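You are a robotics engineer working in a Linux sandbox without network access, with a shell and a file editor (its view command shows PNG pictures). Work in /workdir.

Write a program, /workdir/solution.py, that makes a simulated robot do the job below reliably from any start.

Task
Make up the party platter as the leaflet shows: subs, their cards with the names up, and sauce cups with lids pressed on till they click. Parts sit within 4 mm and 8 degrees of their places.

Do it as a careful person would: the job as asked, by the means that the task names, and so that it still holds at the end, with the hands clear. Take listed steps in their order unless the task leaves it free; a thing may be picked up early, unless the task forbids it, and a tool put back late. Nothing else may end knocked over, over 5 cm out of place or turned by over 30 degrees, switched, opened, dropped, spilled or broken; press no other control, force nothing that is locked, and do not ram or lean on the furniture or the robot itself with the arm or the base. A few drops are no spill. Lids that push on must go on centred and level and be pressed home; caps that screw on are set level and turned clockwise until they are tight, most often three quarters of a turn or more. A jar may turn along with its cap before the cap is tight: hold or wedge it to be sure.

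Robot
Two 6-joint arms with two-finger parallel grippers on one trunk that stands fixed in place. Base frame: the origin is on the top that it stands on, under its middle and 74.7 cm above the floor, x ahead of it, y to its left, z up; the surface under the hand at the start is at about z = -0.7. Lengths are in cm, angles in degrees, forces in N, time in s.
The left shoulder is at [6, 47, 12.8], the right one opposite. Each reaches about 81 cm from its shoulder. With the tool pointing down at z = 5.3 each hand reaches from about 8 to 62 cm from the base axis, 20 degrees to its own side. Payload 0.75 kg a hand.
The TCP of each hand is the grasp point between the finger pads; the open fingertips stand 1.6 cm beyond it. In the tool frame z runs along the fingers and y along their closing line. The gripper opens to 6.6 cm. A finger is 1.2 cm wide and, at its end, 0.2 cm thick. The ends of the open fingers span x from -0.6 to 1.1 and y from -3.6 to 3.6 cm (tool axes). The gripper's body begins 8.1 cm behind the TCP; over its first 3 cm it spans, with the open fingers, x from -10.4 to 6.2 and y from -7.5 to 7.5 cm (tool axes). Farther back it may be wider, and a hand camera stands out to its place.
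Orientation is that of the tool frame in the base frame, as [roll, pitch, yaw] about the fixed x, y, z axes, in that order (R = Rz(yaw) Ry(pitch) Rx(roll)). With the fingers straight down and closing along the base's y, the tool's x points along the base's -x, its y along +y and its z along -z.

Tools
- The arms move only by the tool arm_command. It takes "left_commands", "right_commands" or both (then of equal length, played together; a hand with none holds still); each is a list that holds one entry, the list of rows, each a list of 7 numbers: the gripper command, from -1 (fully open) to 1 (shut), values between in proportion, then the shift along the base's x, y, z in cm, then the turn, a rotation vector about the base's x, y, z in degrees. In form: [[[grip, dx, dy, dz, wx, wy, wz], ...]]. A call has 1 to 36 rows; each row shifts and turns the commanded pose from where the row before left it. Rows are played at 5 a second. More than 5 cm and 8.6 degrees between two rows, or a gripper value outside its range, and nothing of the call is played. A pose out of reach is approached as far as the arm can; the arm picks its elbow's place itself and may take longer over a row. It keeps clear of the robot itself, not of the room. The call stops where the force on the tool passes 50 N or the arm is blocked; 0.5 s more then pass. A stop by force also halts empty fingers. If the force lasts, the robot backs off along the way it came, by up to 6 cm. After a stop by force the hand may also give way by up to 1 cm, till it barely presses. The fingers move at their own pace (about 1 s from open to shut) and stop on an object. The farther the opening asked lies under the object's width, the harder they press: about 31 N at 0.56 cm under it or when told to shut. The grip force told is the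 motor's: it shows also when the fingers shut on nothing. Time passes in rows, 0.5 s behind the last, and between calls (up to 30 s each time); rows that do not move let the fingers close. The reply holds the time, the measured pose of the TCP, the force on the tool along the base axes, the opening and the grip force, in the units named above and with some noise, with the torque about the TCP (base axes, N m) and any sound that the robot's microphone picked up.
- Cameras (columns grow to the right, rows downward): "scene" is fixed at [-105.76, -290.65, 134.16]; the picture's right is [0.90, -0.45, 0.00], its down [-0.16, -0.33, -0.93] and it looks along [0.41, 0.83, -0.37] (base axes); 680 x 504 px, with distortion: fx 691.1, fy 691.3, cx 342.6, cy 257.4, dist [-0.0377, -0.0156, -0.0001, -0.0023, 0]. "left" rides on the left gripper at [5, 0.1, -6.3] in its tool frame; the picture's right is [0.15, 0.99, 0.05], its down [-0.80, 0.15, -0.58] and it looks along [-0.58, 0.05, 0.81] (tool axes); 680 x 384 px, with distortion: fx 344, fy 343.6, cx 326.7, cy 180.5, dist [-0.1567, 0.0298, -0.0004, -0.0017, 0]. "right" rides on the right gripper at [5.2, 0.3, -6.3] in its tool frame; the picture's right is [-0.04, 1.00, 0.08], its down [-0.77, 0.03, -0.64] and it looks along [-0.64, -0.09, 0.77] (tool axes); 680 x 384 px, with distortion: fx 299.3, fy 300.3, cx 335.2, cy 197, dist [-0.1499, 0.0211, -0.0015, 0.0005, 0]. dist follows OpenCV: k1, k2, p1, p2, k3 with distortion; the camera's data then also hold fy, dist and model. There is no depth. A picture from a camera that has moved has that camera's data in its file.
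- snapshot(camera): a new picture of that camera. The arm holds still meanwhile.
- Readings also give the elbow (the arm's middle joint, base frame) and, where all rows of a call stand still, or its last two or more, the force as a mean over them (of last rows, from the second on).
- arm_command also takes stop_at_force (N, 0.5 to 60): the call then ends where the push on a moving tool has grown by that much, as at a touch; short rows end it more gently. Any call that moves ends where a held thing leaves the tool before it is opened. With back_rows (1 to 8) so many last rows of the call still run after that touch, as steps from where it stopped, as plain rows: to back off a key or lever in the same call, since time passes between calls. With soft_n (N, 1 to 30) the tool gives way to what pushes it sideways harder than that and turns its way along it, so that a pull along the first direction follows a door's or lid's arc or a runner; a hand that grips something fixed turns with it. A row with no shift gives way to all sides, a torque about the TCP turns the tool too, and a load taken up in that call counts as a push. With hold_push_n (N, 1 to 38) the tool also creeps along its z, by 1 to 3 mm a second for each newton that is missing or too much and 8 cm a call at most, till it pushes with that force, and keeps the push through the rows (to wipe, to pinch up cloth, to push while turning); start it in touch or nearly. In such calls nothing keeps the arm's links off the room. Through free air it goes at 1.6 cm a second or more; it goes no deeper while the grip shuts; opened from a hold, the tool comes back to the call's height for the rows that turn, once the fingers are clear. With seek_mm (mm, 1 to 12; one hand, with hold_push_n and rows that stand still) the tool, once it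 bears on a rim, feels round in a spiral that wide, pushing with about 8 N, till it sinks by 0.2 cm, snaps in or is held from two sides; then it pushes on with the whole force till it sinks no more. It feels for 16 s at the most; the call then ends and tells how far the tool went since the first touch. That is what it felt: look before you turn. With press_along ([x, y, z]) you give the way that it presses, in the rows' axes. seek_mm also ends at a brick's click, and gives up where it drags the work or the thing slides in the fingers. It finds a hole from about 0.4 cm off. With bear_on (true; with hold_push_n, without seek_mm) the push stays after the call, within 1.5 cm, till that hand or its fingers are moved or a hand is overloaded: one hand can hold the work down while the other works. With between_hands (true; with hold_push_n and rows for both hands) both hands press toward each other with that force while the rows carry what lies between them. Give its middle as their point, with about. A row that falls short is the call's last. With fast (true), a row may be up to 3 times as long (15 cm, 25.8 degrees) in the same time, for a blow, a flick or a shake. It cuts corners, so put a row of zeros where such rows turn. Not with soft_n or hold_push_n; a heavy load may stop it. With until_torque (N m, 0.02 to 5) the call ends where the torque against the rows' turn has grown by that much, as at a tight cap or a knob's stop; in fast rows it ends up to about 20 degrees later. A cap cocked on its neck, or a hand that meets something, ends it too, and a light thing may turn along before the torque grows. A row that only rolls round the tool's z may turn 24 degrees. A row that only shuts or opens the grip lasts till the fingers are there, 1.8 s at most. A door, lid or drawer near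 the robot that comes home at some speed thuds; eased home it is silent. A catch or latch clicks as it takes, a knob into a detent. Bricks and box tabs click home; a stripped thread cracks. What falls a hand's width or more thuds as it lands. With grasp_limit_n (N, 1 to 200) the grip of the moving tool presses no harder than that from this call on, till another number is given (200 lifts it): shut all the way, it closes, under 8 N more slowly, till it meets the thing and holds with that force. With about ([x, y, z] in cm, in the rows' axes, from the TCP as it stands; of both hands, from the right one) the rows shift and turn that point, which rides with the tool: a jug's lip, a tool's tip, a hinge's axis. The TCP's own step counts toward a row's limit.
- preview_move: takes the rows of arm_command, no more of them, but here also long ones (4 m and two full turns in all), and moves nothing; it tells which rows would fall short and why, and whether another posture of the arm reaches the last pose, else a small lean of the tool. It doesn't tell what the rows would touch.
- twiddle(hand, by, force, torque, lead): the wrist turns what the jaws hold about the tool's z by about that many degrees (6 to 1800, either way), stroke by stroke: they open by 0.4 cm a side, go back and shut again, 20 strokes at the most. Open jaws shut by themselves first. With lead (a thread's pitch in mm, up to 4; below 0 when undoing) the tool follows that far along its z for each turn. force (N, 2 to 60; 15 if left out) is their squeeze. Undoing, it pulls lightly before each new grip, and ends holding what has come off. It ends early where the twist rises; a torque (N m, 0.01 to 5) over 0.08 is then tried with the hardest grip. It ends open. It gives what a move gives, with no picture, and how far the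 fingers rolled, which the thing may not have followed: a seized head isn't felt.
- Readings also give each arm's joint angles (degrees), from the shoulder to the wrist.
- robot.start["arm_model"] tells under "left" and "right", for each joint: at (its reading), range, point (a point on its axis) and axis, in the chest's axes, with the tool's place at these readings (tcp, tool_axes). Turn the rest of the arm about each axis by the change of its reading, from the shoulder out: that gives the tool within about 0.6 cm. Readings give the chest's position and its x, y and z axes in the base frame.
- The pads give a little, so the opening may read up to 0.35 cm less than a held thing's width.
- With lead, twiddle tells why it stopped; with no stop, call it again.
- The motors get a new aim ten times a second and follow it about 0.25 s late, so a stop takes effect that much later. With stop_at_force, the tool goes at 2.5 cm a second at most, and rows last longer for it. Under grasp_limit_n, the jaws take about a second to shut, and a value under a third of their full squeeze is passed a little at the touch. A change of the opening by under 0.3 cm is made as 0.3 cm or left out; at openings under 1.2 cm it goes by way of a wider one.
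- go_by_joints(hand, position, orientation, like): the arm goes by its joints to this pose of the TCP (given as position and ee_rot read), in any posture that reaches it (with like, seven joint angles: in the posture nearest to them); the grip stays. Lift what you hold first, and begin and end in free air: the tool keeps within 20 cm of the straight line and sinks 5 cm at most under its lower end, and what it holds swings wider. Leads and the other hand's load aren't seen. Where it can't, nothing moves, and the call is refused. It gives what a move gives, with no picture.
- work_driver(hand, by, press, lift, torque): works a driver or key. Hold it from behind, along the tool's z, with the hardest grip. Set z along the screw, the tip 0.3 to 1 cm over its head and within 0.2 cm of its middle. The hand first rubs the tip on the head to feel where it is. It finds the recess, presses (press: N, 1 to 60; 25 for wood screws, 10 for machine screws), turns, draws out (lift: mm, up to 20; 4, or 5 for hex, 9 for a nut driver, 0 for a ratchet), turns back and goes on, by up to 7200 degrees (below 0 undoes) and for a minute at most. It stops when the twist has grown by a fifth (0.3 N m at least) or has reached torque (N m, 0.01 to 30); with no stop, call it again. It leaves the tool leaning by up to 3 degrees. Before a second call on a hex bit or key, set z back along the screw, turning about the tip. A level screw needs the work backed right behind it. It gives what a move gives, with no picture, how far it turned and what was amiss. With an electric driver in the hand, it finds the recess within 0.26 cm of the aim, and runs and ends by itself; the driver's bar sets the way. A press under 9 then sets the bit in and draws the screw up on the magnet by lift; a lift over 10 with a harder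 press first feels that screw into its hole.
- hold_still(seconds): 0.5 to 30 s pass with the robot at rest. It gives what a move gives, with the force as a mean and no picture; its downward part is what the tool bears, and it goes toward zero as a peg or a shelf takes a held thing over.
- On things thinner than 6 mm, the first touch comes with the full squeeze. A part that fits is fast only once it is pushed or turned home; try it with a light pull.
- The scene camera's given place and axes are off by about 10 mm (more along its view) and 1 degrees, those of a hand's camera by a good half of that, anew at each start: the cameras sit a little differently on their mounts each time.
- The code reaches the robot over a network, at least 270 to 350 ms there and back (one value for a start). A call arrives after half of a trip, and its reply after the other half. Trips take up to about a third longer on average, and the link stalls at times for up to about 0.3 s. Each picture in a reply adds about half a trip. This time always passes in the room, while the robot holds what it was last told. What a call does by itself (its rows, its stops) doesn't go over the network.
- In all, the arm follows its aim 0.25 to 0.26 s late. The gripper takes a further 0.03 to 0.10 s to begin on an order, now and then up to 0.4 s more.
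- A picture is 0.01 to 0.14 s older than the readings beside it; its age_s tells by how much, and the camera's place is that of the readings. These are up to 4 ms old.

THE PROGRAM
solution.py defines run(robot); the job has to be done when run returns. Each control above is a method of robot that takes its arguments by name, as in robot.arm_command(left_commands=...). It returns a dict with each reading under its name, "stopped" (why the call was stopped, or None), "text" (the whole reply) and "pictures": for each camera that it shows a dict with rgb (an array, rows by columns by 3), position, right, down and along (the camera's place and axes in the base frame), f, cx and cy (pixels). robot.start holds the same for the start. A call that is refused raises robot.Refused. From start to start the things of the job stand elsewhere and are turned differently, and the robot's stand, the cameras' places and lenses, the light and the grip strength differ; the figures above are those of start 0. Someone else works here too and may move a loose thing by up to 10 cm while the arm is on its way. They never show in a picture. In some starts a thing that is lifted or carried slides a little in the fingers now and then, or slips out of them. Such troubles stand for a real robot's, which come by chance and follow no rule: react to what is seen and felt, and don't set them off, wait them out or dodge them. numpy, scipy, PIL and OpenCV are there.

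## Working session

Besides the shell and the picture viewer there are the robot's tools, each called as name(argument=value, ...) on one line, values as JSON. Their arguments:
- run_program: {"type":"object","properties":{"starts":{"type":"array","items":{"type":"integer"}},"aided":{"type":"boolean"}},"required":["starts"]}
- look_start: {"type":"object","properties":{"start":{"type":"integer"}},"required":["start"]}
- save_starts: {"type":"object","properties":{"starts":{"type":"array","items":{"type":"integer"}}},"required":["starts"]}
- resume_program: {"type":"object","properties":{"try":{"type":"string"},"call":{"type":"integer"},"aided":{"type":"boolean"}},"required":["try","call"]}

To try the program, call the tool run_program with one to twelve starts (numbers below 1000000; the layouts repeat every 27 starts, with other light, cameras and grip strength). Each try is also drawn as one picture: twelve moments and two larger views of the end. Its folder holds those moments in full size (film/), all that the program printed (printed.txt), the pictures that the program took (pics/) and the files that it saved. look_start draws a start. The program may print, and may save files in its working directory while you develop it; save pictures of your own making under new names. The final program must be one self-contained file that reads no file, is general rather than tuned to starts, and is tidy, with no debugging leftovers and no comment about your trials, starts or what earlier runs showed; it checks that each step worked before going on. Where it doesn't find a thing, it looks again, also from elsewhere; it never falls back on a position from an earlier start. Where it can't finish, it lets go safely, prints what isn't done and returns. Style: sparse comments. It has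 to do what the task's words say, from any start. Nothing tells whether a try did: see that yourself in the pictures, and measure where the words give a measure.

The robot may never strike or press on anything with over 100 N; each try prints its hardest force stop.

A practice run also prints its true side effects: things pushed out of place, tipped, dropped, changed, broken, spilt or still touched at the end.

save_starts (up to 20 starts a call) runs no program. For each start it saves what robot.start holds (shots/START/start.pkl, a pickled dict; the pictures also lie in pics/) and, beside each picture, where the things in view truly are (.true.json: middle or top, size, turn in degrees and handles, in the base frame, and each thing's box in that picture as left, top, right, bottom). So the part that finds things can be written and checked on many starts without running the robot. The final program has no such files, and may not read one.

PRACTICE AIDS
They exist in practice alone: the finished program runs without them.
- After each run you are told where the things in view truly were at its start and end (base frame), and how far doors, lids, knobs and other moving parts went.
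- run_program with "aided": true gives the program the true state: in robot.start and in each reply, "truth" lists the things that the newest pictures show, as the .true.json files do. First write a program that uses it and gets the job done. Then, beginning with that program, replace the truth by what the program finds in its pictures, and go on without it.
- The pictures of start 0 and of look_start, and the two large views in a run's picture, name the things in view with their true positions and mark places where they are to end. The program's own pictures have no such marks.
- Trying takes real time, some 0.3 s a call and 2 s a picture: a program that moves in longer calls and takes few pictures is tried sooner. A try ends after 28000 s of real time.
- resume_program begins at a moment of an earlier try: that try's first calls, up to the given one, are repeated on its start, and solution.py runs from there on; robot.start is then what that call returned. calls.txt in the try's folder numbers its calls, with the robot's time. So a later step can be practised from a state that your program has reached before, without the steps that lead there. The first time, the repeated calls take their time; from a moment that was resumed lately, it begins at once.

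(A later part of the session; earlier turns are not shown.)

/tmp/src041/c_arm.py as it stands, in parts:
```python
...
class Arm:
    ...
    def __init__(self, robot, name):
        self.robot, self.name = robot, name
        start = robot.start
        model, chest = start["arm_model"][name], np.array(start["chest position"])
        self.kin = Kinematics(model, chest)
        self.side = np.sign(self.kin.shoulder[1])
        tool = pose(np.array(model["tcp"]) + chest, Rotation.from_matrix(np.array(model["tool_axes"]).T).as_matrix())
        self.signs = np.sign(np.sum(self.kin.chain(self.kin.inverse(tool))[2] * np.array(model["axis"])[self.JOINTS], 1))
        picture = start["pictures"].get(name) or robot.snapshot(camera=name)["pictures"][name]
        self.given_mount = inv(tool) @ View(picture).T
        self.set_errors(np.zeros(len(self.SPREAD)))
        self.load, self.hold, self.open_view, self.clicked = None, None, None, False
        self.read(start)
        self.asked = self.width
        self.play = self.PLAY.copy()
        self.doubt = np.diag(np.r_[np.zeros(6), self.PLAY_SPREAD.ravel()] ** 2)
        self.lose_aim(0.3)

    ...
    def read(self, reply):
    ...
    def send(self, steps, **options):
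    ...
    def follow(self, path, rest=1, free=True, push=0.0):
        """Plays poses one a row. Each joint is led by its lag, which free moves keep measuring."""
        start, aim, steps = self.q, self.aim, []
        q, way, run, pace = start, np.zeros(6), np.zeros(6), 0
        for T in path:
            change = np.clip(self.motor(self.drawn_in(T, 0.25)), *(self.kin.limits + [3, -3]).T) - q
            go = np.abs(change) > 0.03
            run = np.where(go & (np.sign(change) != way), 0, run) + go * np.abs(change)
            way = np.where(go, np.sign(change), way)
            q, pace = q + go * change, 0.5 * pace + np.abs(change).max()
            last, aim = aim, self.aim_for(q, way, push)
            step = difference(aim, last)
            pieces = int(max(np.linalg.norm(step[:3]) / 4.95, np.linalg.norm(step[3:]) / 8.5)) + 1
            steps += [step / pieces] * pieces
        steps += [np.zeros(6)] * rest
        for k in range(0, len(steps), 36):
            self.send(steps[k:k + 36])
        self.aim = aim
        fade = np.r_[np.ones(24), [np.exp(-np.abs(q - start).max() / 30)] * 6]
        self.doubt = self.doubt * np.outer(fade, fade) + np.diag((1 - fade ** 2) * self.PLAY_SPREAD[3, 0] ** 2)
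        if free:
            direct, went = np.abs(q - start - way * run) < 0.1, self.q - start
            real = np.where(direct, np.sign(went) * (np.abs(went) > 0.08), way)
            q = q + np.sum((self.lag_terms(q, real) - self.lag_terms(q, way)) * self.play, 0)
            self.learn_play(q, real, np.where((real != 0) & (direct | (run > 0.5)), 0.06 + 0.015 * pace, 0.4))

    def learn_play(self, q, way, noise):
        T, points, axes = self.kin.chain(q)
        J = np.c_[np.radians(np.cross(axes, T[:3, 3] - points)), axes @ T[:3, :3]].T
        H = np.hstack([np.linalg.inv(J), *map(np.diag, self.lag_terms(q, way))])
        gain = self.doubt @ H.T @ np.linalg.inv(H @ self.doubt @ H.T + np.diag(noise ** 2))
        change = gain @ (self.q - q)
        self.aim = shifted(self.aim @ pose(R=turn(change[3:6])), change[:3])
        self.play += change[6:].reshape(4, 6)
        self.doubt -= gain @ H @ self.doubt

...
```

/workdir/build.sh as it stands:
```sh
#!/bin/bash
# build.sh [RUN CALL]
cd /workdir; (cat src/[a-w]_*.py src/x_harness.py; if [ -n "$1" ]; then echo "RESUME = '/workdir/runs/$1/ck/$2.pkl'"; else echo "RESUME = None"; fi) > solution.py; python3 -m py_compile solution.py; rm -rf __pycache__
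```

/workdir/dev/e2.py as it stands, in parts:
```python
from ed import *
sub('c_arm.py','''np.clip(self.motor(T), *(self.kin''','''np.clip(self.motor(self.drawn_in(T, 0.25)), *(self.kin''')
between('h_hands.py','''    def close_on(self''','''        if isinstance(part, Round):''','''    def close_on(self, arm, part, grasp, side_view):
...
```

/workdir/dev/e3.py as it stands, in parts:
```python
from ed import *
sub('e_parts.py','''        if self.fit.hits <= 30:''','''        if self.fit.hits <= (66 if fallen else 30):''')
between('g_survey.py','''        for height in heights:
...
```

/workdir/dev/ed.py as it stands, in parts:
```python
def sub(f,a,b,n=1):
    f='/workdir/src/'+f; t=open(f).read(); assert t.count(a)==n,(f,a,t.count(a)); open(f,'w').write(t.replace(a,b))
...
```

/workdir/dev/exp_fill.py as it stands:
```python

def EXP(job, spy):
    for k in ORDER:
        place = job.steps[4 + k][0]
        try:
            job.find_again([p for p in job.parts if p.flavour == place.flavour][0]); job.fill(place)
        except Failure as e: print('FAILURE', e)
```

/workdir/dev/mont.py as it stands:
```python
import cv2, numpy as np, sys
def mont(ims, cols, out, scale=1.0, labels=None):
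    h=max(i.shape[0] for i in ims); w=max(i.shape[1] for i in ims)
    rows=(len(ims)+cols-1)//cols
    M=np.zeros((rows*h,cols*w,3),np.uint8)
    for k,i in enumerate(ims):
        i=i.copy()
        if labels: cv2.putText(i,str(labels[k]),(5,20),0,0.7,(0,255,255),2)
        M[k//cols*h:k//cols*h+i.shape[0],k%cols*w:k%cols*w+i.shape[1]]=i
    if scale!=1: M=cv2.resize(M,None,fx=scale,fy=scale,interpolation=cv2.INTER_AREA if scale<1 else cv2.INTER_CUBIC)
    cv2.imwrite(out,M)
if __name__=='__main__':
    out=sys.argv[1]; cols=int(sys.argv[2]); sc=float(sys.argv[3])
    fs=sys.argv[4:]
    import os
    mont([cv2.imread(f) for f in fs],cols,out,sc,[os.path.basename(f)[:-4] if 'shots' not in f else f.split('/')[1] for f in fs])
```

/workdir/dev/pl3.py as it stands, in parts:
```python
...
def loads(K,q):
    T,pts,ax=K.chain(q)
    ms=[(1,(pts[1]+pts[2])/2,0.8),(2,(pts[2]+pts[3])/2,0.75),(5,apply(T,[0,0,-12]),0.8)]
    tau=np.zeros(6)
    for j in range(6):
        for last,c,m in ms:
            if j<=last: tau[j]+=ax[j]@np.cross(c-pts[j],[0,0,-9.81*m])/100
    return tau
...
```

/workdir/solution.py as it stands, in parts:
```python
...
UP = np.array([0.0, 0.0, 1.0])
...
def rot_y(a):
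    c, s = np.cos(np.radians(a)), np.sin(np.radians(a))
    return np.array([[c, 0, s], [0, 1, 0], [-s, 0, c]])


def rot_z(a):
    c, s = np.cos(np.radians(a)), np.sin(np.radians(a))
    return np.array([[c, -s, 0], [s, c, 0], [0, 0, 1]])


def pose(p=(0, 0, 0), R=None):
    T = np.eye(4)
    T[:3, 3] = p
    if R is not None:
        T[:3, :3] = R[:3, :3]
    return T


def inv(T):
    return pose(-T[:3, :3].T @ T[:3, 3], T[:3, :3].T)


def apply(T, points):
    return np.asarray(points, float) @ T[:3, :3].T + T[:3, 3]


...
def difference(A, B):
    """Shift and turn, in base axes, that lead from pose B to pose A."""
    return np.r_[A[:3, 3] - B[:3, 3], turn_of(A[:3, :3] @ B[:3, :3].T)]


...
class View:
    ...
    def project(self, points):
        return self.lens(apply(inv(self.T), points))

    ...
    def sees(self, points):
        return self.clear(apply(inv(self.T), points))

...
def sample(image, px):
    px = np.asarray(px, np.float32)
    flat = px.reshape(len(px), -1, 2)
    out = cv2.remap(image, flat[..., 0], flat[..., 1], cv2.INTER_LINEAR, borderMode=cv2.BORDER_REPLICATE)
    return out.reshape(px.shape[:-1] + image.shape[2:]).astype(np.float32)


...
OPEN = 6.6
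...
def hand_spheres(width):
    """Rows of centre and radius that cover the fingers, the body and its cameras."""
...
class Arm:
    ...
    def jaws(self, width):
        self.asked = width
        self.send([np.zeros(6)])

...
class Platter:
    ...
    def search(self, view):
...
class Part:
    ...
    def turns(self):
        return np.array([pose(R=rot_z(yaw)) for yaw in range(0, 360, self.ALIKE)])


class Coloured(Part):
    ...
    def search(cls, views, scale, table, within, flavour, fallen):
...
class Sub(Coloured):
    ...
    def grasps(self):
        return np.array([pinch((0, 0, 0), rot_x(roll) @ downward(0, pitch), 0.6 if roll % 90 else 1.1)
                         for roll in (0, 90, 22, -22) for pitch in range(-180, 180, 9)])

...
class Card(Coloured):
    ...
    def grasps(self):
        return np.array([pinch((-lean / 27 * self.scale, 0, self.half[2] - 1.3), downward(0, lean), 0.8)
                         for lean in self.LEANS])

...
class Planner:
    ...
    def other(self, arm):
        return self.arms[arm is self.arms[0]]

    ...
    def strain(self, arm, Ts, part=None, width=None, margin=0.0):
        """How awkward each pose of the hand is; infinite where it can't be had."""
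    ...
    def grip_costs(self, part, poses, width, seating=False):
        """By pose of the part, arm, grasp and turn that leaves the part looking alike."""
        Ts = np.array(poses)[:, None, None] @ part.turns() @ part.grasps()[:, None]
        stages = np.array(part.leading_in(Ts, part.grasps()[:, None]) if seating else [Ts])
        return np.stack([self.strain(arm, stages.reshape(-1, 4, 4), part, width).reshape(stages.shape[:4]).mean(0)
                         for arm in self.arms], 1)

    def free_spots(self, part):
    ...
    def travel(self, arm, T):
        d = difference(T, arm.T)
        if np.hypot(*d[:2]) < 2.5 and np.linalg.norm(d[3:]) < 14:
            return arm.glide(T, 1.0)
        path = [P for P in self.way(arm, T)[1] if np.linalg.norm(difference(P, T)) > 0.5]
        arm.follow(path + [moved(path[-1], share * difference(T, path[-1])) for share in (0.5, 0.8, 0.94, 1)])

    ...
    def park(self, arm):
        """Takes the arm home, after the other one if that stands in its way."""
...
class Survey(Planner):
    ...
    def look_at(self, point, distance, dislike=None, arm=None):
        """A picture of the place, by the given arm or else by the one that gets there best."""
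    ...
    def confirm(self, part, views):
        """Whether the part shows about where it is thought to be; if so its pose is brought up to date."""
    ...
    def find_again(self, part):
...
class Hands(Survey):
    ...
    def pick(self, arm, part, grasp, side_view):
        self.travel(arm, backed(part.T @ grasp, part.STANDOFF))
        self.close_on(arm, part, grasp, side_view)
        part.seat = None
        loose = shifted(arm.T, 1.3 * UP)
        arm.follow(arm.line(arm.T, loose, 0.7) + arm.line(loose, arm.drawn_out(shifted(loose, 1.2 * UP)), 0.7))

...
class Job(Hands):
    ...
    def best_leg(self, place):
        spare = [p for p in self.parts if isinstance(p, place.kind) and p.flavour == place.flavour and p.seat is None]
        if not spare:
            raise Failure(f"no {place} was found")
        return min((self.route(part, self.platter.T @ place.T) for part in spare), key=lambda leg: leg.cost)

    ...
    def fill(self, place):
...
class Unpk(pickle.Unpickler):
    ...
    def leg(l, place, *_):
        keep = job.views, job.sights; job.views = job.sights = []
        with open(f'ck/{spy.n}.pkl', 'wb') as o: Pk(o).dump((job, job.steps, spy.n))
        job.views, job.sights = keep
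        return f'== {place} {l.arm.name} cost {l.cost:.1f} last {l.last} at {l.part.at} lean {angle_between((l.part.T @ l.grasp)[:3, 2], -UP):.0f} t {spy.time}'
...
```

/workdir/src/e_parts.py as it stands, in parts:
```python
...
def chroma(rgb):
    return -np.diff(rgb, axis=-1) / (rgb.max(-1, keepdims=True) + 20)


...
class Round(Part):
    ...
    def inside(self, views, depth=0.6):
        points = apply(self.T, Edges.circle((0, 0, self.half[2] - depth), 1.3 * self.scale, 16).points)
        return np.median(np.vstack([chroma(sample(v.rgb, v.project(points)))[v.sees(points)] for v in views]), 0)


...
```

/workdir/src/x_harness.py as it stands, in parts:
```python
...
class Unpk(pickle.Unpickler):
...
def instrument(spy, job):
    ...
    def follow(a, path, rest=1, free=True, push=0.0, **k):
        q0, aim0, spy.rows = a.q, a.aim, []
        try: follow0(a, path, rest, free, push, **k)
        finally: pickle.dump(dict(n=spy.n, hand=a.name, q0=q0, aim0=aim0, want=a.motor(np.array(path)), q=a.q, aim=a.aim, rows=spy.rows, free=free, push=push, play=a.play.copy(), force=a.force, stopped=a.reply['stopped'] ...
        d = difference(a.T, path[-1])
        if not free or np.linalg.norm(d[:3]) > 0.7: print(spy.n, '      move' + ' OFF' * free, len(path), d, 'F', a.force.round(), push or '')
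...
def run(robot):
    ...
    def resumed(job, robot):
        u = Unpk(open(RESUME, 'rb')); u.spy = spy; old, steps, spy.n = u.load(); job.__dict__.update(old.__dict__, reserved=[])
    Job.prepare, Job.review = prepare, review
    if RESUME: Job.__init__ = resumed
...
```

```bash
cd /workdir; grep -v "move \|platter_in" runs/045_start131/out.txt | cut -c1-190 | head -24; ./build.sh 043_start122 528; cat dev/exp_fill.py >> solution.py; echo "ORDER = (3, 2, 1, 0)" >> solution.py
```

```text
577 find_again 
585 make_leg == honey mustard cup right cost 3.5 last True at [ 29.43 -23.28   2.72] lean 12 t 1328.9
587     confirm honey mustard cup r 1 47 0.77 [ 0.1   0.07  0.24  0.17 -0.05 -0.27] | err [0.12 0.04 0.24] yaw 0 tilt 56/56
587     confirm honey mustard cup r 1 47 0.77 [ 0.01  0.01  0.04  0.1  -0.06 -0.18] | err [0.13 0.05 0.28] yaw 0 tilt 56/56
590     confirm honey mustard cup r 2 46 0.75 [ 0.01 -0.    0.01  0.12 -0.11 -0.23] | err [0.14 0.05 0.3 ] yaw 0 tilt 56/56
599     check_hold honey mustard cup r 1 62 0.73 [ 0.08 -0.13 -0.23  0.45  0.33 -0.  ] | err [ 0.1  -0.13 -0.03] yaw -0 tilt 1/1
607 release w 5.04
612     confirm honey mustard cup r 2 61 0.92 [ 0.   -0.02  0.02 -0.02  0.02  0.  ] | err [ 0.05 -0.06  0.05] yaw 0 tilt 0/0
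612 find_again 
621 make_leg == pesto cup right cost 4.2 last True at [29.49 -7.93  2.71] lean 14 t 1434.6
623     confirm pesto cup r 2 51 0.84 [-0.04  0.09  0.24  0.22 -0.11 -0.24] | err [-0.16 -0.09  0.23] yaw -0 tilt 57/56
623     confirm pesto cup r 2 51 0.84 [ 0.    0.01  0.02  0.09 -0.12 -0.05] | err [-0.15 -0.08  0.24] yaw -0 tilt 57/56
626     confirm pesto cup r 2 51 0.84 [-0.   -0.   -0.    0.23 -0.17 -0.22] | err [-0.15 -0.08  0.24] yaw -0 tilt 57/56
637     check_hold pesto cup r 1 73 0.77 [ 0.06 -0.11 -0.19 -0.13 -0.71  0.  ] | err [ 0.05 -0.15  0.01] yaw 0 tilt 0/1
640 release w 4.98
645     confirm pesto cup r 1 67 1.0 [-0.04 -0.08  0.02 -0.18 -0.11 -0.  ] | err [ 0.02 -0.08  0.04] yaw 0 tilt 0/0
645 find_again 
650 make_leg == marinara cup right cost 0.4 last True at [10.85  1.63  1.38] lean 0 t 1522.9
653     confirm marinara cup r 1 48 1.0 [ 0.   -0.06  0.   -0.18 -0.1   0.  ] | err [-0.05 -0.18  0.06] yaw -0 tilt 0/0
655     confirm marinara cup r 1 96 1.0 [-0.    0.    0.   -0.42  0.14  0.  ] | err [-0.05 -0.18  0.06] yaw -0 tilt 1/0
668     check_hold marinara cup r 1 80 0.78 [ 0.01 -0.01 -0.04 -0.6  -1.43 -0.01] | err [-0.01 -0.04 -0.09] yaw 0 tilt 1/0
676 release w 4.98
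681     confirm marinara cup r 1 85 1.0 [-0.04  0.09 -0.04  0.17 -0.38 -0.  ] | err [ 0.   -0.07 -0.01] yaw 0 tilt 0/0
681 find_again 
```

resume_program(try="043_start122", call=528, aided=true)

```text
start 122: the program ran to its end; ended at 1445 s after 135 calls; force stops 0; side effects: the hand isn't clear of pp garlic; picture: runs/046_start122/film.png
truly, at the start (base frame, cm): party platter middle [39.6, 10.5, 0.4], turned -97.0 degrees; ham sub middle [33.0, 39.5, 3.4], turned -95.0 degrees; ham sub middle [42.6, 47.5, 3.4], turned -96.0 degrees; ham card middle [39.8, -15.4, 4.0], turned -111.0 degrees; turkey sub middle [30.6, 53.4, 3.4], turned -54.0 degrees; turkey sub middle [53.2, 41.1, 3.4], turned 0.0 degrees; turkey card middle [44.3, -17.1, 4.0], turned -111.0 degrees; veggie sub middle [53.5, 31.9, 3.4], turned 81.0 degrees; veggie sub middle [20.1, 33.2, 2.1], turned -158.0 degrees; veggie card middle [48.8, -18.8, 4.0], turned 69.0 degrees; marinara sauce cup middle [1.6, -20.0, 1.3], turned 162.0 degrees; garlic sauce cup middle [25.3, -13.1, 1.3], turned -174.0 degrees; pesto sauce cup middle [14.0, -8.7, 1.3], turned 98.0 degrees; honey mustard sauce cup middle [32.0, -28.4, 1.3], turned 77.0 degrees; sauce lid middle [15.9, -35.3, 0.0], turned -99.0 degrees; sauce lid middle [22.0, -27.9, 0.0], turned 97.0 degrees
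truly, at the end (base frame, cm): party platter middle [39.6, 10.6, 0.4], turned -97.0 degrees; ham sub middle [39.5, 21.2, 2.5], turned -97.0 degrees; ham sub middle [47.1, 20.4, 2.5], turned 83.0 degrees; ham card middle [52.2, 19.8, 4.0], turned -97.0 degrees; turkey sub middle [38.3, 10.8, 2.5], turned -97.0 degrees; turkey sub middle [45.8, 9.8, 2.5], turned -97.0 degrees; turkey card middle [50.9, 9.3, 4.0], turned -97.0 degrees; veggie sub middle [37.0, 0.3, 2.5], turned 84.0 degrees; veggie sub middle [44.5, -0.6, 2.5], turned -97.0 degrees; veggie card middle [49.6, -1.3, 4.0], turned 83.0 degrees; marinara sauce cup middle [-2.4, 16.5, 2.0], turned 125.0 degrees; garlic sauce cup middle [7.7, 0.4, 2.0], turned 31.0 degrees; pesto sauce cup middle [30.0, 7.7, 1.8], turned -16.0 degrees; honey mustard sauce cup middle [29.3, -0.2, 1.8], turned 155.0 degrees; sauce lid middle [15.9, -35.3, 0.0], turned -99.0 degrees; sauce lid middle [46.3, -41.8, 0.0], turned 37.0 degrees
  return _methods._mean(a, axis=axis, dtype=dtype,
  ret = um.true_divide(
Not done: marinara cup, garlic cup, lid of the marinara cup, lid of th
```

```bash
cd /workdir; grep -v "move \|platter_in" runs/046_start122/out.txt | cut -c1-170 | sed -n '1,28p'; grep -c . runs/046_start122/out.txt;  grep -v "move \|platter_in" runs/046_start122/out.txt | cut -c1-170 | grep -A9 -m1 "== marinara"
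```

```text
528 find_again 
534 make_leg == honey mustard cup right cost 0.4 last True at [ 24.19 -22.26   1.19] lean 1 t 1163.8
537     confirm honey mustard cup r 2 2 0.04 [ 0.22  0.21  0.   -0.    0.    0.  ] | err [ -4.91 -22.55  -0.48] yaw 0 tilt 1/0
537 find_again 
545 make_leg == honey mustard cup left cost 1.9 last True at [29.61  0.96  1.2 ] lean 0 t 1196.4
548     confirm honey mustard cup l 1 48 1.0 [-0.18 -0.57  0.5  -0.16  0.25  0.  ] | err [ 0.1  -0.11  0.03] yaw 0 tilt 0/0
548     confirm honey mustard cup l 1 48 1.0 [-0.    0.    0.   -0.03  0.12  0.  ] | err [ 0.1  -0.11  0.04] yaw 0 tilt 0/0
550     confirm honey mustard cup l 1 96 1.0 [-0.02  0.   -0.03 -0.35  0.08  0.  ] | err [ 0.08 -0.11  0.  ] yaw 0 tilt 0/0
559     check_hold honey mustard cup l 1 62 0.89 [-0.09  0.01  0.1  -0.16  1.54 -0.  ] | err [-0.01 -0.15  0.16] yaw 0 tilt 1/0
564 release w 5.08
569     confirm honey mustard cup l 1 96 1.0 [ 0.2   0.05 -0.05 -0.31  0.08 -0.  ] | err [ 0.07 -0.1   0.01] yaw 0 tilt 0/0
569 find_again 
574 make_leg == pesto cup left cost 1.8 last True at [30.97 16.36  1.25] lean 1 t 1278.2
576     confirm pesto cup l 1 48 1.0 [ 0.06 -0.31  0.36 -0.15 -0.04 -0.  ] | err [-0.09 -0.05 -0.07] yaw -0 tilt 1/0
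576     confirm pesto cup l 1 48 1.0 [-0.   -0.01  0.02 -0.22  0.    0.  ] | err [-0.1  -0.06 -0.04] yaw -0 tilt 0/0
578     confirm pesto cup l 1 96 1.0 [ 0.01 -0.01  0.05 -0.45 -0.    0.  ] | err [-0.09 -0.08  0.01] yaw -0 tilt 0/0
589     check_hold pesto cup l 1 62 0.91 [ 0.06 -0.1  -0.07 -2.12 -1.02 -0.01] | err [ 0.08 -0.18  0.01] yaw -0 tilt 3/1
596 release w 5.19
601     confirm pesto cup l 1 86 0.92 [-0.13 -0.05 -0.08 -0.21  0.12 -0.  ] | err [ 0.04 -0.11 -0.02] yaw -0 tilt 0/0
601 find_again 
610 make_leg == garlic cup right cost 8.7 last True at [7.84 0.66 1.85] lean 38 t 1355.6
613     confirm garlic cup r 2 45 0.74 [ 0.08  0.07 -0.18 -0.17 -0.08  0.09] | err [ 0.1  -0.18 -0.21] yaw 0 tilt 81/81
615     confirm garlic cup r 2 86 0.72 [-0.04 -0.03  0.29 -0.45 -0.22  0.27] | err [ 0.06 -0.2   0.08] yaw 0 tilt 81/81
620   !! None  True
Trying again: out of reach
620 make_leg == garlic cup right cost 10.0 last True at [7.88 0.7  1.96] lean 47 t 1398.8
621   !! None  True
622     confirm garlic cup r 2 43 0.74 [-0.03  0.01 -0.05 -0.29 -0.19 -0.1 ] | err [ 0.02 -0.19  0.03] yaw 0 tilt 81/81
107
```

```bash
cd /workdir; grep -E "^(619|620|621|623|624|660|661|662|663) " runs/046_start122/log.txt | sed 's/left_position.*right_position/right_position/' | cut -c1-900; sed -n '30,60p' runs/046_start122/out.txt | cut -c1-140; grep -l "out of reach" runs/03[0-9]*/log.txt runs/040*/log.txt
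```

```text
619 arm_command {'right_commands': (3, -1.0)} None time_s: 1397.2 | right_position: [9.0, -2.81, 4.06] | right_ee_rot: [164.3, -35.3, 131.3] | right_ft_force: [0.2, 0.5, 2.1] | right_mean force: [0.36, -0.35, 1.51] | right_wrist_torque: [-0.04, 0.09, 0.04] | right_gripper_width: 6.6 | right_grip_force: 0.0 | right_joint angles: [78.9, 11.4, 0.0, 123.9, 60.2, 18.6, 78.9] | right joints allow a turn about the tool's z of: [20.0, -100.0] | head pan, tilt: [13.3, 59.1]
620 arm_command {'right_commands': (8, -1.0)} None time_s: 1398.8 | right_position: [8.74, -2.16, 3.02] | right_ee_rot: [164.4, -35.1, 131.6] | right_ft_force: [-0.1, -4.5, 0.6] | right_wrist_torque: [0.02, -0.02, -0.08] | right_gripper_width: 6.6 | right_grip_force: 0.1 | right_joint angles: [79.6, 13.7, 0.0, 122.8, 62.8, 17.8, 76.3] | right hand out of reach, approached as far as the arm can: row 4 (row 4: the arm would meet the robot's body; short by 0.4 cm and 0.0 degrees) | right joints allow a turn about the tool's z of: [0.0, -90.0] | head pan, tilt: [13.3, 59.1]
621 arm_command {'right_commands': (26, -1.0)} None time_s: 1400.1 | right_position: [8.74, -2.14, 3.05] | right_ee_rot: [164.4, -35.0, 131.7] | right_ft_force: [-0.3, -4.5, -0.1] | right_wrist_torque: [0.04, -0.05, 0.0] | right_gripper_width: 6.6 | right_grip_force: 0.1 | right_joint angles: [79.6, 13.7, 0.0, 122.6, 61.9, 18.0, 77.0] | right hand out of reach, approached as far as the arm can: row 1 (row 1: the arm would meet the robot's body; short by 2.0 cm and 1.0 degrees) | right joints allow a turn about the tool's z of: [0.0, -90.0] | head pan, tilt: [13.3, 59.1]
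623 arm_command {'right_commands': (3, -1.0)} None time_s: 1402.2 | right_position: [8.79, -3.06, 4.13] | right_ee_rot: [164.3, -35.1, 132.3] | right_ft_force: [0.8, 5.0, -3.7] | right_wrist_torque: [0.03, -0.03, 0.01] | right_gripper_width: 6.6 | right_grip_force: 0.0 | right_joint angles: [79.0, 11.0, 0.0, 124.1, 59.5, 19.2, 78.8] | right joints allow a turn about the tool's z of: [90.0, -250.0] | head pan, tilt: [13.3, 59.1]
624 arm_command {'right_commands': (3, -1.0)} None time_s: 1403.6 | right_position: [8.96, -3.18, 4.39] | right_ee_rot: [164.3, -35.1, 132.4] | right_ft_force: [0.8, 4.9, -2.9] | right_mean force: [0.84, 4.3, -3.21] | right_wrist_torque: [0.02, -0.04, -0.03] | right_gripper_width: 6.6 | right_grip_force: 0.0 | right_joint angles: [78.7, 10.5, 0.0, 124.2, 58.6, 19.6, 79.5] | right joints allow a turn about the tool's z of: [90.0, -250.0] | head pan, tilt: [13.3, 59.1]
660 arm_command {'right_commands': (36, -1.0)} None time_s: 1441.8 | right_position: [8.65, -2.27, 2.8] | right_ee_rot: [165.1, -35.1, 131.2] | right_ft_force: [0.0, -3.3, 1.9] | right_wrist_torque: [-0.03, 0.05, 0.03] | right_gripper_width: 6.6 | right_grip_force: 0.0 | right_joint angles: [79.5, 14.0, 0.0, 122.9, 63.0, 18.2, 76.2] | right hand out of reach, approached as far as the arm can: row 1 (row 1: the arm would meet the robot's body; short by 2.2 cm and 1.0 degrees) | right joints allow a turn about the tool's z of: [0.0, -90.0] | head pan, tilt: [13.3, 59.1]
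661 arm_command {'right_commands': (23, -1.0)} None time_s: 1442.9 | right_position: [8.65, -2.27, 2.8] | right_ee_rot: [165.1, -35.1, 131.2] | right_ft_force: [-0.8, -3.6, 1.6] | right_wrist_torque: [-0.03, 0.03, 0.03] | right_gripper_width: 6.6 | right_grip_force: 0.2 | right_joint angles: [79.5, 14.0, 0.0, 122.9, 63.0, 18.2, 76.2] | right hand out of reach, approached as far as the arm can: row 1 (row 1: the arm would meet the robot's body; short by 2.1 cm and 1.0 degrees) | right joints allow a turn about the tool's z of: [0.0, -90.0] | head pan, tilt: [13.3, 59.1]
662 arm_command {'right_commands': (23, -1.0)} None time_s: 1443.9 | right_position: [8.65, -2.27, 2.8] | right_ee_rot: [165.1, -35.1, 131.2] | right_ft_force: [-0.8, -3.1, 2.2] | right_wrist_torque: [-0.09, 0.05, 0.04] | right_gripper_width: 6.6 | right_grip_force: 0.0 | right_joint angles: [79.5, 14.0, 0.0, 122.9, 63.0, 18.2, 76.2] | right hand out of reach, approached as far as the arm can: row 1 (row 1: the arm would meet the robot's body; short by 2.2 cm and 1.0 degrees) | right joints allow a turn about the tool's z of: [0.0, -90.0] | head pan, tilt: [13.3, 59.1]
663 arm_command {'right_commands': (23, -1.0)} None time_s: 1445.0 | right_position: [8.65, -2.27, 2.8] | right_ee_rot: [165.1, -35.1, 131.2] | right_ft_force: [-0.9, -3.3, 1.6] | right_wrist_torque: [-0.05, 0.08, 0.03] | right_gripper_width: 6.6 | right_grip_force: 0.0 | right_joint angles: [79.5, 14.0, 0.0, 122.9, 63.0, 18.2, 76.2] | right hand out of reach, approached as far as the arm can: row 1 (row 1: the arm would meet the robot's body; short by 2.3 cm and 1.0 degrees) | right joints allow a turn about the tool's z of: [0.0, -90.0] | head pan, tilt: [13.3, 59.1]
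589     platter_in  r 7 20 1.0 [-0.04 -0.    0.07 -0.05 -0.13 -0.42] | err [0.06 0.06 0.07] yaw 1 tilt 0/0
595       move 4 [-0.04 -0.06  0.06 -0.05  0.12 -0.12] F [ 0. -1.  1.] 
596       move 3 [ 0.05 -0.06  0.12  0.05 -0.05  0.21] F [ 1. -0.  2.] 
596 release w 5.19
601     platter_in  l 7 83 1.0 [-0.1  -0.09  0.07 -0.02 -0.07 -0.29] | err [-0.01 -0.03  0.07] yaw 1 tilt 0/0
601     platter_in  r 7 33 1.0 [-0.03  0.01  0.05 -0.13 -0.14 -0.42] | err [0.06 0.07 0.05] yaw 1 tilt 0/0
601     confirm pesto cup l 1 86 0.92 [-0.13 -0.05 -0.08 -0.21  0.12 -0.  ] | err [ 0.04 -0.11 -0.02] yaw -0 tilt 0/0
601 find_again 
610 make_leg == garlic cup right cost 8.7 last True at [7.84 0.66 1.85] lean 38 t 1355.6
613     confirm garlic cup r 2 45 0.74 [ 0.08  0.07 -0.18 -0.17 -0.08  0.09] | err [ 0.1  -0.18 -0.21] yaw 0 tilt 81/81
615     confirm garlic cup r 2 86 0.72 [-0.04 -0.03  0.29 -0.45 -0.22  0.27] | err [ 0.06 -0.2   0.08] yaw 0 tilt 81/81
620   !! None  True
Trying again: out of reach
620 make_leg == garlic cup right cost 10.0 last True at [7.88 0.7  1.96] lean 47 t 1398.8
621   !! None  True
622     confirm garlic cup r 2 43 0.74 [-0.03  0.01 -0.05 -0.29 -0.19 -0.1 ] | err [ 0.02 -0.19  0.03] yaw 0 tilt 81/81
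625     confirm garlic cup r 2 87 0.75 [ 0.03  0.06 -0.1  -0.32 -0.22 -0.15] | err [ 0.05 -0.13 -0.07] yaw 0 tilt 81/81
630   !! None  True
Trying again: out of reach
630 make_leg == garlic cup right cost 10.3 last True at [7.87 0.77 1.8 ] lean 47 t 1411.5
631   !! None  True
632     confirm garlic cup r 2 45 0.78 [-0.02 -0.04  0.07 -0.18 -0.14 -0.15] | err [ 0.03 -0.17  0.  ] yaw 0 tilt 81/81
633   !! None  True
Trying again: out of reach
633 make_leg == garlic cup right cost 10.4 last True at [7.85 0.73 1.88] lean 47 t 1414.5
634   !! None  True
635     confirm garlic cup r 2 44 0.76 [-0.01 -0.02  0.03 -0.18 -0.13 -0.11] | err [ 0.02 -0.19  0.03] yaw 0 tilt 81/81
636   !! None  True
Trying again: out of reach
636 make_leg == garlic cup right cost 10.4 last True at [7.84 0.71 1.91] lean 47 t 1417.5
637   !! None  True
runs/030_start18/log.txt
runs/030_start2/log.txt
runs/030_start3/log.txt
runs/030_start4/log.txt
runs/031_start2/log.txt
runs/031_start27/log.txt
runs/039_start117/log.txt
runs/039_start121/log.txt
runs/039_start122/log.txt
```

```bash
cd /workdir/dev; python3 - <<'E'
from ed import *
sub('e_parts.py','''        return np.median(np.vstack([chroma(sample(v.rgb, v.project(points)))[v.sees(points)] for v in views]), 0)''',
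'''        colours = np.vstack([chroma(sample(v.rgb, v.project(points)))[v.sees(points)] for v in views])
        return np.median(colours, 0) if len(colours) else np.ones(2)''')
sub('c_arm.py','''        for k in range(0, len(steps), 36):
            self.send(steps[k:k + 36])
        self.aim = aim
''','''        try:
            for k in range(0, len(steps), 36):
                self.send(steps[k:k + 36])
        except Blocked:
            if self.trail and "out of reach" in self.reply["text"]:
                self.back_off(path)
            raise
        self.aim, self.trail = aim, (self.trail + path)[-30:]
''')
sub('c_arm.py','''    def learn_play(self''','''    def back_off(self, path):
        """Goes a little way back as it came, from where the path was cut short."""
        gone = np.argmin([np.linalg.norm(difference(T, self.T)) for T in path])
        came, self.trail = self.trail + path[:gone], []
        self.follow(list(itertools.takewhile(lambda T: np.linalg.norm((T - self.T)[:3, 3]) < 7, came[::-1])), free=False)

    def learn_play(self''')
sub('c_arm.py','''        self.read(start)
        self.asked = self.width
''','''        self.read(start)
        self.asked, self.trail = self.width, []
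''')
sub('x_harness.py',"job.__dict__.update(old.__dict__, reserved=[])","job.__dict__.update(old.__dict__, reserved=[])\n        for a in job.arms: a.trail = []")
sub('x_harness.py',"        q0, aim0, spy.rows = a.q","        path = path or [a.T]\n        q0, aim0, spy.rows = a.q")
E
cd ..; ./build.sh 046_start122 610; cat >> solution.py <<'E'

def EXP(job, spy):
    job.fill(job.steps[5][0])
    job.fill(job.steps[4][0])
E
```

```text
(no output)
```

```bash
cd /workdir; head -3 runs/046_start122/calls.txt; tail -1 runs/046_start122/calls.txt
```

```text
1 1.1 s arm_command
2 3.0 s arm_command
3 3.3 s snapshot
663 1445.0 s arm_command
```

resume_program(try="046_start122", call=610, aided=true)

```text
start 122: the program ran to its end; ended at 1642 s after 116 calls; force stops 0; side effects: none; picture: runs/047_start122/film.png
truly, at the start (base frame, cm): party platter middle [39.6, 10.5, 0.4], turned -97.0 degrees; ham sub middle [33.0, 39.5, 3.4], turned -95.0 degrees; ham sub middle [42.6, 47.5, 3.4], turned -96.0 degrees; ham card middle [39.8, -15.4, 4.0], turned -111.0 degrees; turkey sub middle [30.6, 53.4, 3.4], turned -54.0 degrees; turkey sub middle [53.2, 41.1, 3.4], turned 0.0 degrees; turkey card middle [44.3, -17.1, 4.0], turned -111.0 degrees; veggie sub middle [53.5, 31.9, 3.4], turned 81.0 degrees; veggie sub middle [20.1, 33.2, 2.1], turned -158.0 degrees; veggie card middle [48.8, -18.8, 4.0], turned 69.0 degrees; marinara sauce cup middle [1.6, -20.0, 1.3], turned 162.0 degrees; garlic sauce cup middle [25.3, -13.1, 1.3], turned -174.0 degrees; pesto sauce cup middle [14.0, -8.7, 1.3], turned 98.0 degrees; honey mustard sauce cup middle [32.0, -28.4, 1.3], turned 77.0 degrees; sauce lid middle [15.9, -35.3, 0.0], turned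 -99.0 degrees; sauce lid middle [22.0, -27.9, 0.0], turned 97.0 degrees
truly, at the end (base frame, cm): party platter middle [39.6, 10.6, 0.4], turned -97.0 degrees; ham sub middle [39.5, 21.2, 2.5], turned -97.0 degrees; ham sub middle [47.1, 20.4, 2.5], turned 83.0 degrees; ham card middle [52.2, 19.8, 4.0], turned -97.0 degrees; turkey sub middle [38.3, 10.8, 2.5], turned -97.0 degrees; turkey sub middle [45.8, 9.8, 2.5], turned -97.0 degrees; turkey card middle [50.9, 9.3, 4.0], turned -97.0 degrees; veggie sub middle [37.0, 0.3, 2.5], turned 84.0 degrees; veggie sub middle [44.5, -0.6, 2.5], turned -97.0 degrees; veggie card middle [49.6, -1.3, 4.0], turned 83.0 degrees; marinara sauce cup middle [-2.4, 16.5, 2.0], turned 125.0 degrees; garlic sauce cup middle [7.4, 0.2, 1.9], turned 30.0 degrees; pesto sauce cup middle [30.0, 7.7, 1.8], turned -16.0 degrees; honey mustard sauce cup middle [29.3, -0.2, 1.8], turned 155.0 degrees; sauce lid middle [15.9, -35.3, 0.0], turned -99.0 degrees; sauce lid middle [46.3, -41.8, 0.0], turned 37.0 degrees
Not done: marinara cup, garlic cup, lid of the marinara cup, lid of th
```

```bash
cd /workdir; grep -v "move \|platter_in\|confirm\|!!" runs/047_start122/out.txt | cut -c1-130; python3 dev/mont.py /tmp/m.png 3 0.7 $(ls runs/047_start122/ov/*.jpg | sed -n '1,2p;9,10p;17,18p')
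```

```text
610 make_leg == garlic cup right cost 8.7 last True at [7.84 0.66 1.85] lean 38 t 0
Trying again: out of reach
621 make_leg == garlic cup right cost 9.7 last True at [7.85 0.7  1.94] lean 38 t 1385.0
Trying again: out of reach
633 make_leg == garlic cup right cost 10.3 last True at [7.85 0.71 1.89] lean 47 t 1413.1
Trying again: out of reach
644 make_leg == garlic cup right cost 10.3 last True at [7.92 0.7  1.71] lean 36 t 1437.9
Trying again: out of reach
652 make_leg == garlic cup right cost 10.4 last True at [7.84 0.7  1.9 ] lean 47 t 1458.1
Trying again: out of reach
663 make_leg == garlic cup right cost 10.1 last True at [7.87 0.67 1.95] lean 47 t 1484.8
Trying again: out of reach
672 make_leg == garlic cup right cost 10.2 last True at [7.87 0.71 2.  ] lean 47 t 1507.2
Trying again: out of reach
683 make_leg == garlic cup right cost 14.6 last True at [7.54 0.5  1.84] lean 38 t 1533.3
Trying again: out of reach
692 make_leg == garlic cup right cost 15.4 last True at [7.55 0.5  1.88] lean 38 t 1554.8
Trying again: out of reach
702 make_leg == garlic cup right cost 15.7 last True at [7.53 0.47 1.92] lean 53 t 1577.7
Trying again: out of reach
710 make_leg == garlic cup right cost 15.8 last True at [7.53 0.49 1.89] lean 53 t 1597.6
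Trying again: out of reach
718 make_leg == garlic cup right cost 15.1 last True at [7.56 0.46 1.94] lean 53 t 1617.7
Trying again: out of reach
Stopping: the garlic cup couldn't be put in place
Not done: marinara cup, garlic cup, lid of the marinara cup, lid of the garlic cup, lid of the pesto cup, lid of the honey mustard
DONE 726 1641.9 216 8
FINAL su0.8 su1.1 su0.4 su0.4 su0.4 su0.4 ca1.1 ca1.0 ca0.6 cu350.9/t81 cu282.2/t81 cu0.7 cu2.5 li610.4 li531.6 li453.2 li375.3
```

View /tmp/m.png

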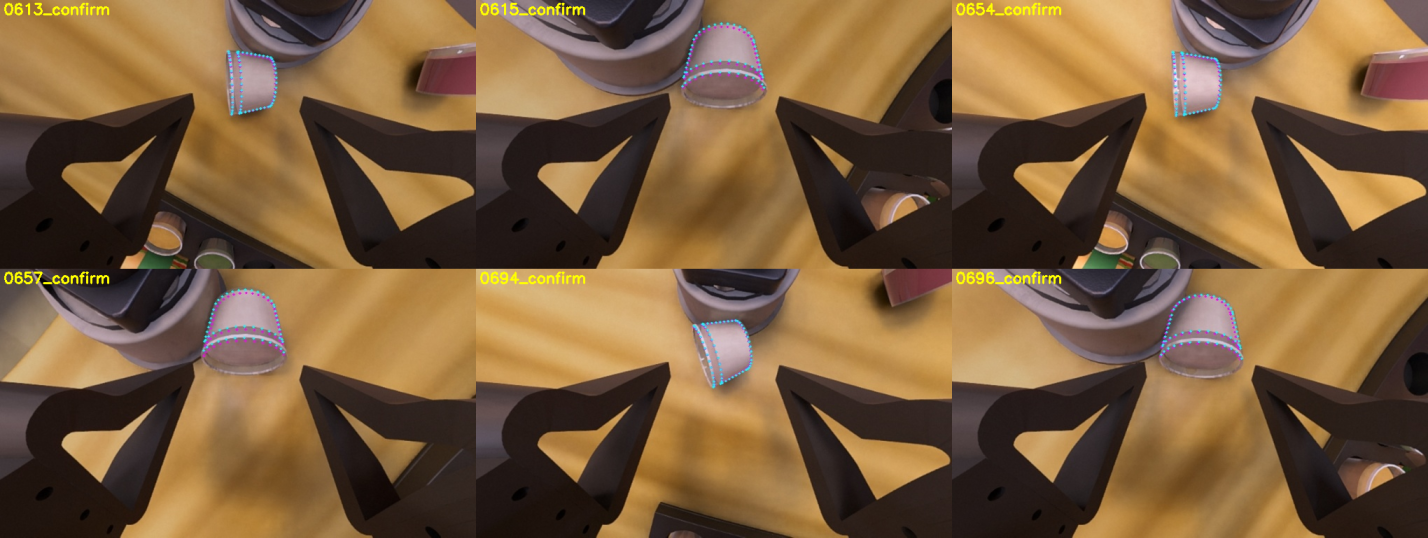

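```bash
cd /workdir/dev; python3 - <<'E'
from common import *
import re
for l in open('/workdir/runs/047_start122/log.txt'):
    if 'out of reach' in l:
        g=lambda k: json.loads(re.search('right_'+k+r': (\[.*?\])',l)[1])
        T=pose(g('position'),Rotation.from_euler('xyz',g('ee_rot'),degrees=True).as_matrix())
        S=hand_spheres(6.6); P=apply(T,S[:,:3]); d=np.hypot(*P.T[:2])-S[:,3]; k=d.argmin()
        print(l.split()[0],round(d[k],2),k,P[k],re.search(r'\(row.*?\)',l)[0])
E
cd ..; cat > dev/exp_drop2.py <<'E'

def EXP(job, spy):
    rnd = np.random.default_rng(2)
    for k, step in enumerate(job.steps[4:8]):
        place = step[0]; leg = job.best_leg(place); part = leg.part
        c = job.grip_costs(part, [part.T], OPEN)[0] + np.where(abs(np.arange(-45, 46, 9)) > 30, 0, 5)[:, None]
        a, g, t = np.unravel_index(c.argmin(), c.shape); arm = job.arms[a]; leg.grasp = part.turns()[t] @ part.grasps()[g]
        side = job.look_at(part.at, 15, None, arm); before = part.T
        job.confirm(part, [side]); part.T = pose(part.at, before)
        job.park(job.other(arm)); job.pick(arm, part, leg.grasp, side)
        spots = [s for s in job.free_spots(part) if np.hypot(*s[:2]) > 20] + [before[:3, 3] * [1, 1, 0] + job.platter.table * UP]
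        Ts = np.array([pose(s + 4 * UP, rot_z(a) @ rot_y(83) @ rot_z(b)) for s in spots for a in range(0, 360, 20) for b in range(0, 360, 15)]) @ inv(arm.hold)
        c = job.strain(arm, Ts, part) + 8 * rnd.random(len(Ts))
        job.travel(arm, Ts[c.argmin()])
        arm.load = None
        with suppress(Blocked): arm.jaws(OPEN)
        try: job.find_again(part); job.fill(place)
        except Failure as e: print('FAILURE', e)
E
./build.sh 040_start127 432; cat dev/exp_drop2.py >> solution.py
```

```text
620 5.72 1 [ 5.23 -2.55  1.58] (row 4: the arm would meet the robot's body; short by 0.4 cm and 0.0 degrees)
632 5.76 1 [ 5.26 -2.6   1.49] (row 4: the arm would meet the robot's body; short by 0.4 cm and 0.0 degrees)
643 5.87 35 [ 9.02 -0.98 18.27] (row 3: the arm would meet the robot's body; short by 0.5 cm and 0.0 degrees)
651 5.76 1 [ 5.18 -2.72  1.33] (row 4: the arm would meet the robot's body; short by 0.4 cm and 0.0 degrees)
662 5.91 1 [ 5.32 -2.8   2.51] (row 4: the arm would meet the robot's body; short by 0.4 cm and 0.0 degrees)
671 6.67 2 [ 6.5  -1.91  5.03] (row 5: the arm would meet the robot's body; short by 0.5 cm and 0.0 degrees)
682 5.69 1 [ 4.98 -2.94  1.3 ] (row 3: the arm would meet the robot's body; short by 0.3 cm and 0.0 degrees)
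691 5.73 1 [ 5.05 -2.91  1.66] (row 3: the arm would meet the robot's body; short by 0.5 cm and 0.0 degrees)
701 5.75 1 [ 5.02 -3.    1.85] (row 3: the arm would meet the robot's body; short by 0.5 cm and 0.0 degrees)
709 5.75 1 [ 5.   -3.04  1.73] (row 3: the arm would meet the robot's body; short by 0.4 cm and 0.0 degrees)
717 5.63 35 [ 8.7  -1.51 18.72] (row 2: the arm would meet the robot's body; short by 0.4 cm and 0.0 degrees)
724 5.57 35 [ 8.63 -1.56 18.7 ] (row 2: the arm would meet the robot's body; short by 0.5 cm and 0.0 degrees)
```

resume_program(try="040_start127", call=432, aided=true)

```text
start 127: the program ran to its end; ended at 1604 s after 272 calls; force stops 0; side effects: none; picture: runs/048_start127/film.png
truly, at the start (base frame, cm): party platter middle [41.1, 6.1, 0.6], turned -93.0 degrees; ham sub middle [18.7, 22.5, 2.1], turned -45.0 degrees; ham sub middle [42.3, 52.5, 2.1], turned 174.0 degrees; ham card middle [49.1, -20.0, 3.7], turned -84.0 degrees; turkey sub middle [37.5, 39.9, 3.2], turned 172.0 degrees; turkey sub middle [20.4, 41.6, 2.1], turned -124.0 degrees; turkey card middle [44.8, -20.5, 3.7], turned -84.0 degrees; veggie sub middle [49.1, 32.5, 3.2], turned -57.0 degrees; veggie sub middle [31.7, 28.8, 3.2], turned -162.0 degrees; veggie card middle [40.6, -21.0, 3.7], turned 96.0 degrees; marinara sauce cup middle [24.1, -16.2, 1.4], turned 153.0 degrees; garlic sauce cup middle [26.7, -35.5, 1.4], turned 83.0 degrees; pesto sauce cup middle [3.9, -29.6, 1.4], turned 37.0 degrees; honey mustard sauce cup middle [55.7, -28.8, 1.4], turned 102.0 degrees; sauce lid middle [16.1, 4.1, 0.2], turned 56.0 degrees; sauce lid middle [33.0, -13.3, 0.2], turned -158.0 degrees
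truly, at the end (base frame, cm): party platter middle [41.0, 6.0, 0.6], turned -94.0 degrees; ham sub middle [47.1, 14.9, 2.5], turned -94.0 degrees; ham sub middle [40.5, 15.4, 2.5], turned 87.0 degrees; ham card middle [51.6, 14.6, 3.7], turned -94.0 degrees; turkey sub middle [46.4, 5.6, 2.5], turned -94.0 degrees; turkey sub middle [39.8, 6.1, 2.5], turned 87.0 degrees; turkey card middle [51.0, 5.3, 3.7], turned -94.0 degrees; veggie sub middle [39.4, -3.1, 2.5], turned -93.0 degrees; veggie sub middle [45.8, -3.6, 2.5], turned -94.0 degrees; veggie card middle [50.4, -3.9, 3.7], turned -94.0 degrees; marinara sauce cup middle [33.6, 16.9, 1.8], turned -110.0 degrees; pesto sauce cup middle [32.6, 3.0, 1.8], turned 161.0 degrees; honey mustard sauce cup middle [32.3, -3.9, 1.8], turned 168.0 degrees; sauce lid middle [16.1, 4.1, 0.2], turned 56.0 degrees; sauce lid middle [33.0, -13.3, 0.2], turned -158.0 degrees; sauce lid middle [38.3, -31.1, 0.2], turned 78.0 degrees
Not done: garlic cup, lid of the marinara cup, lid of the garlic cup,
```

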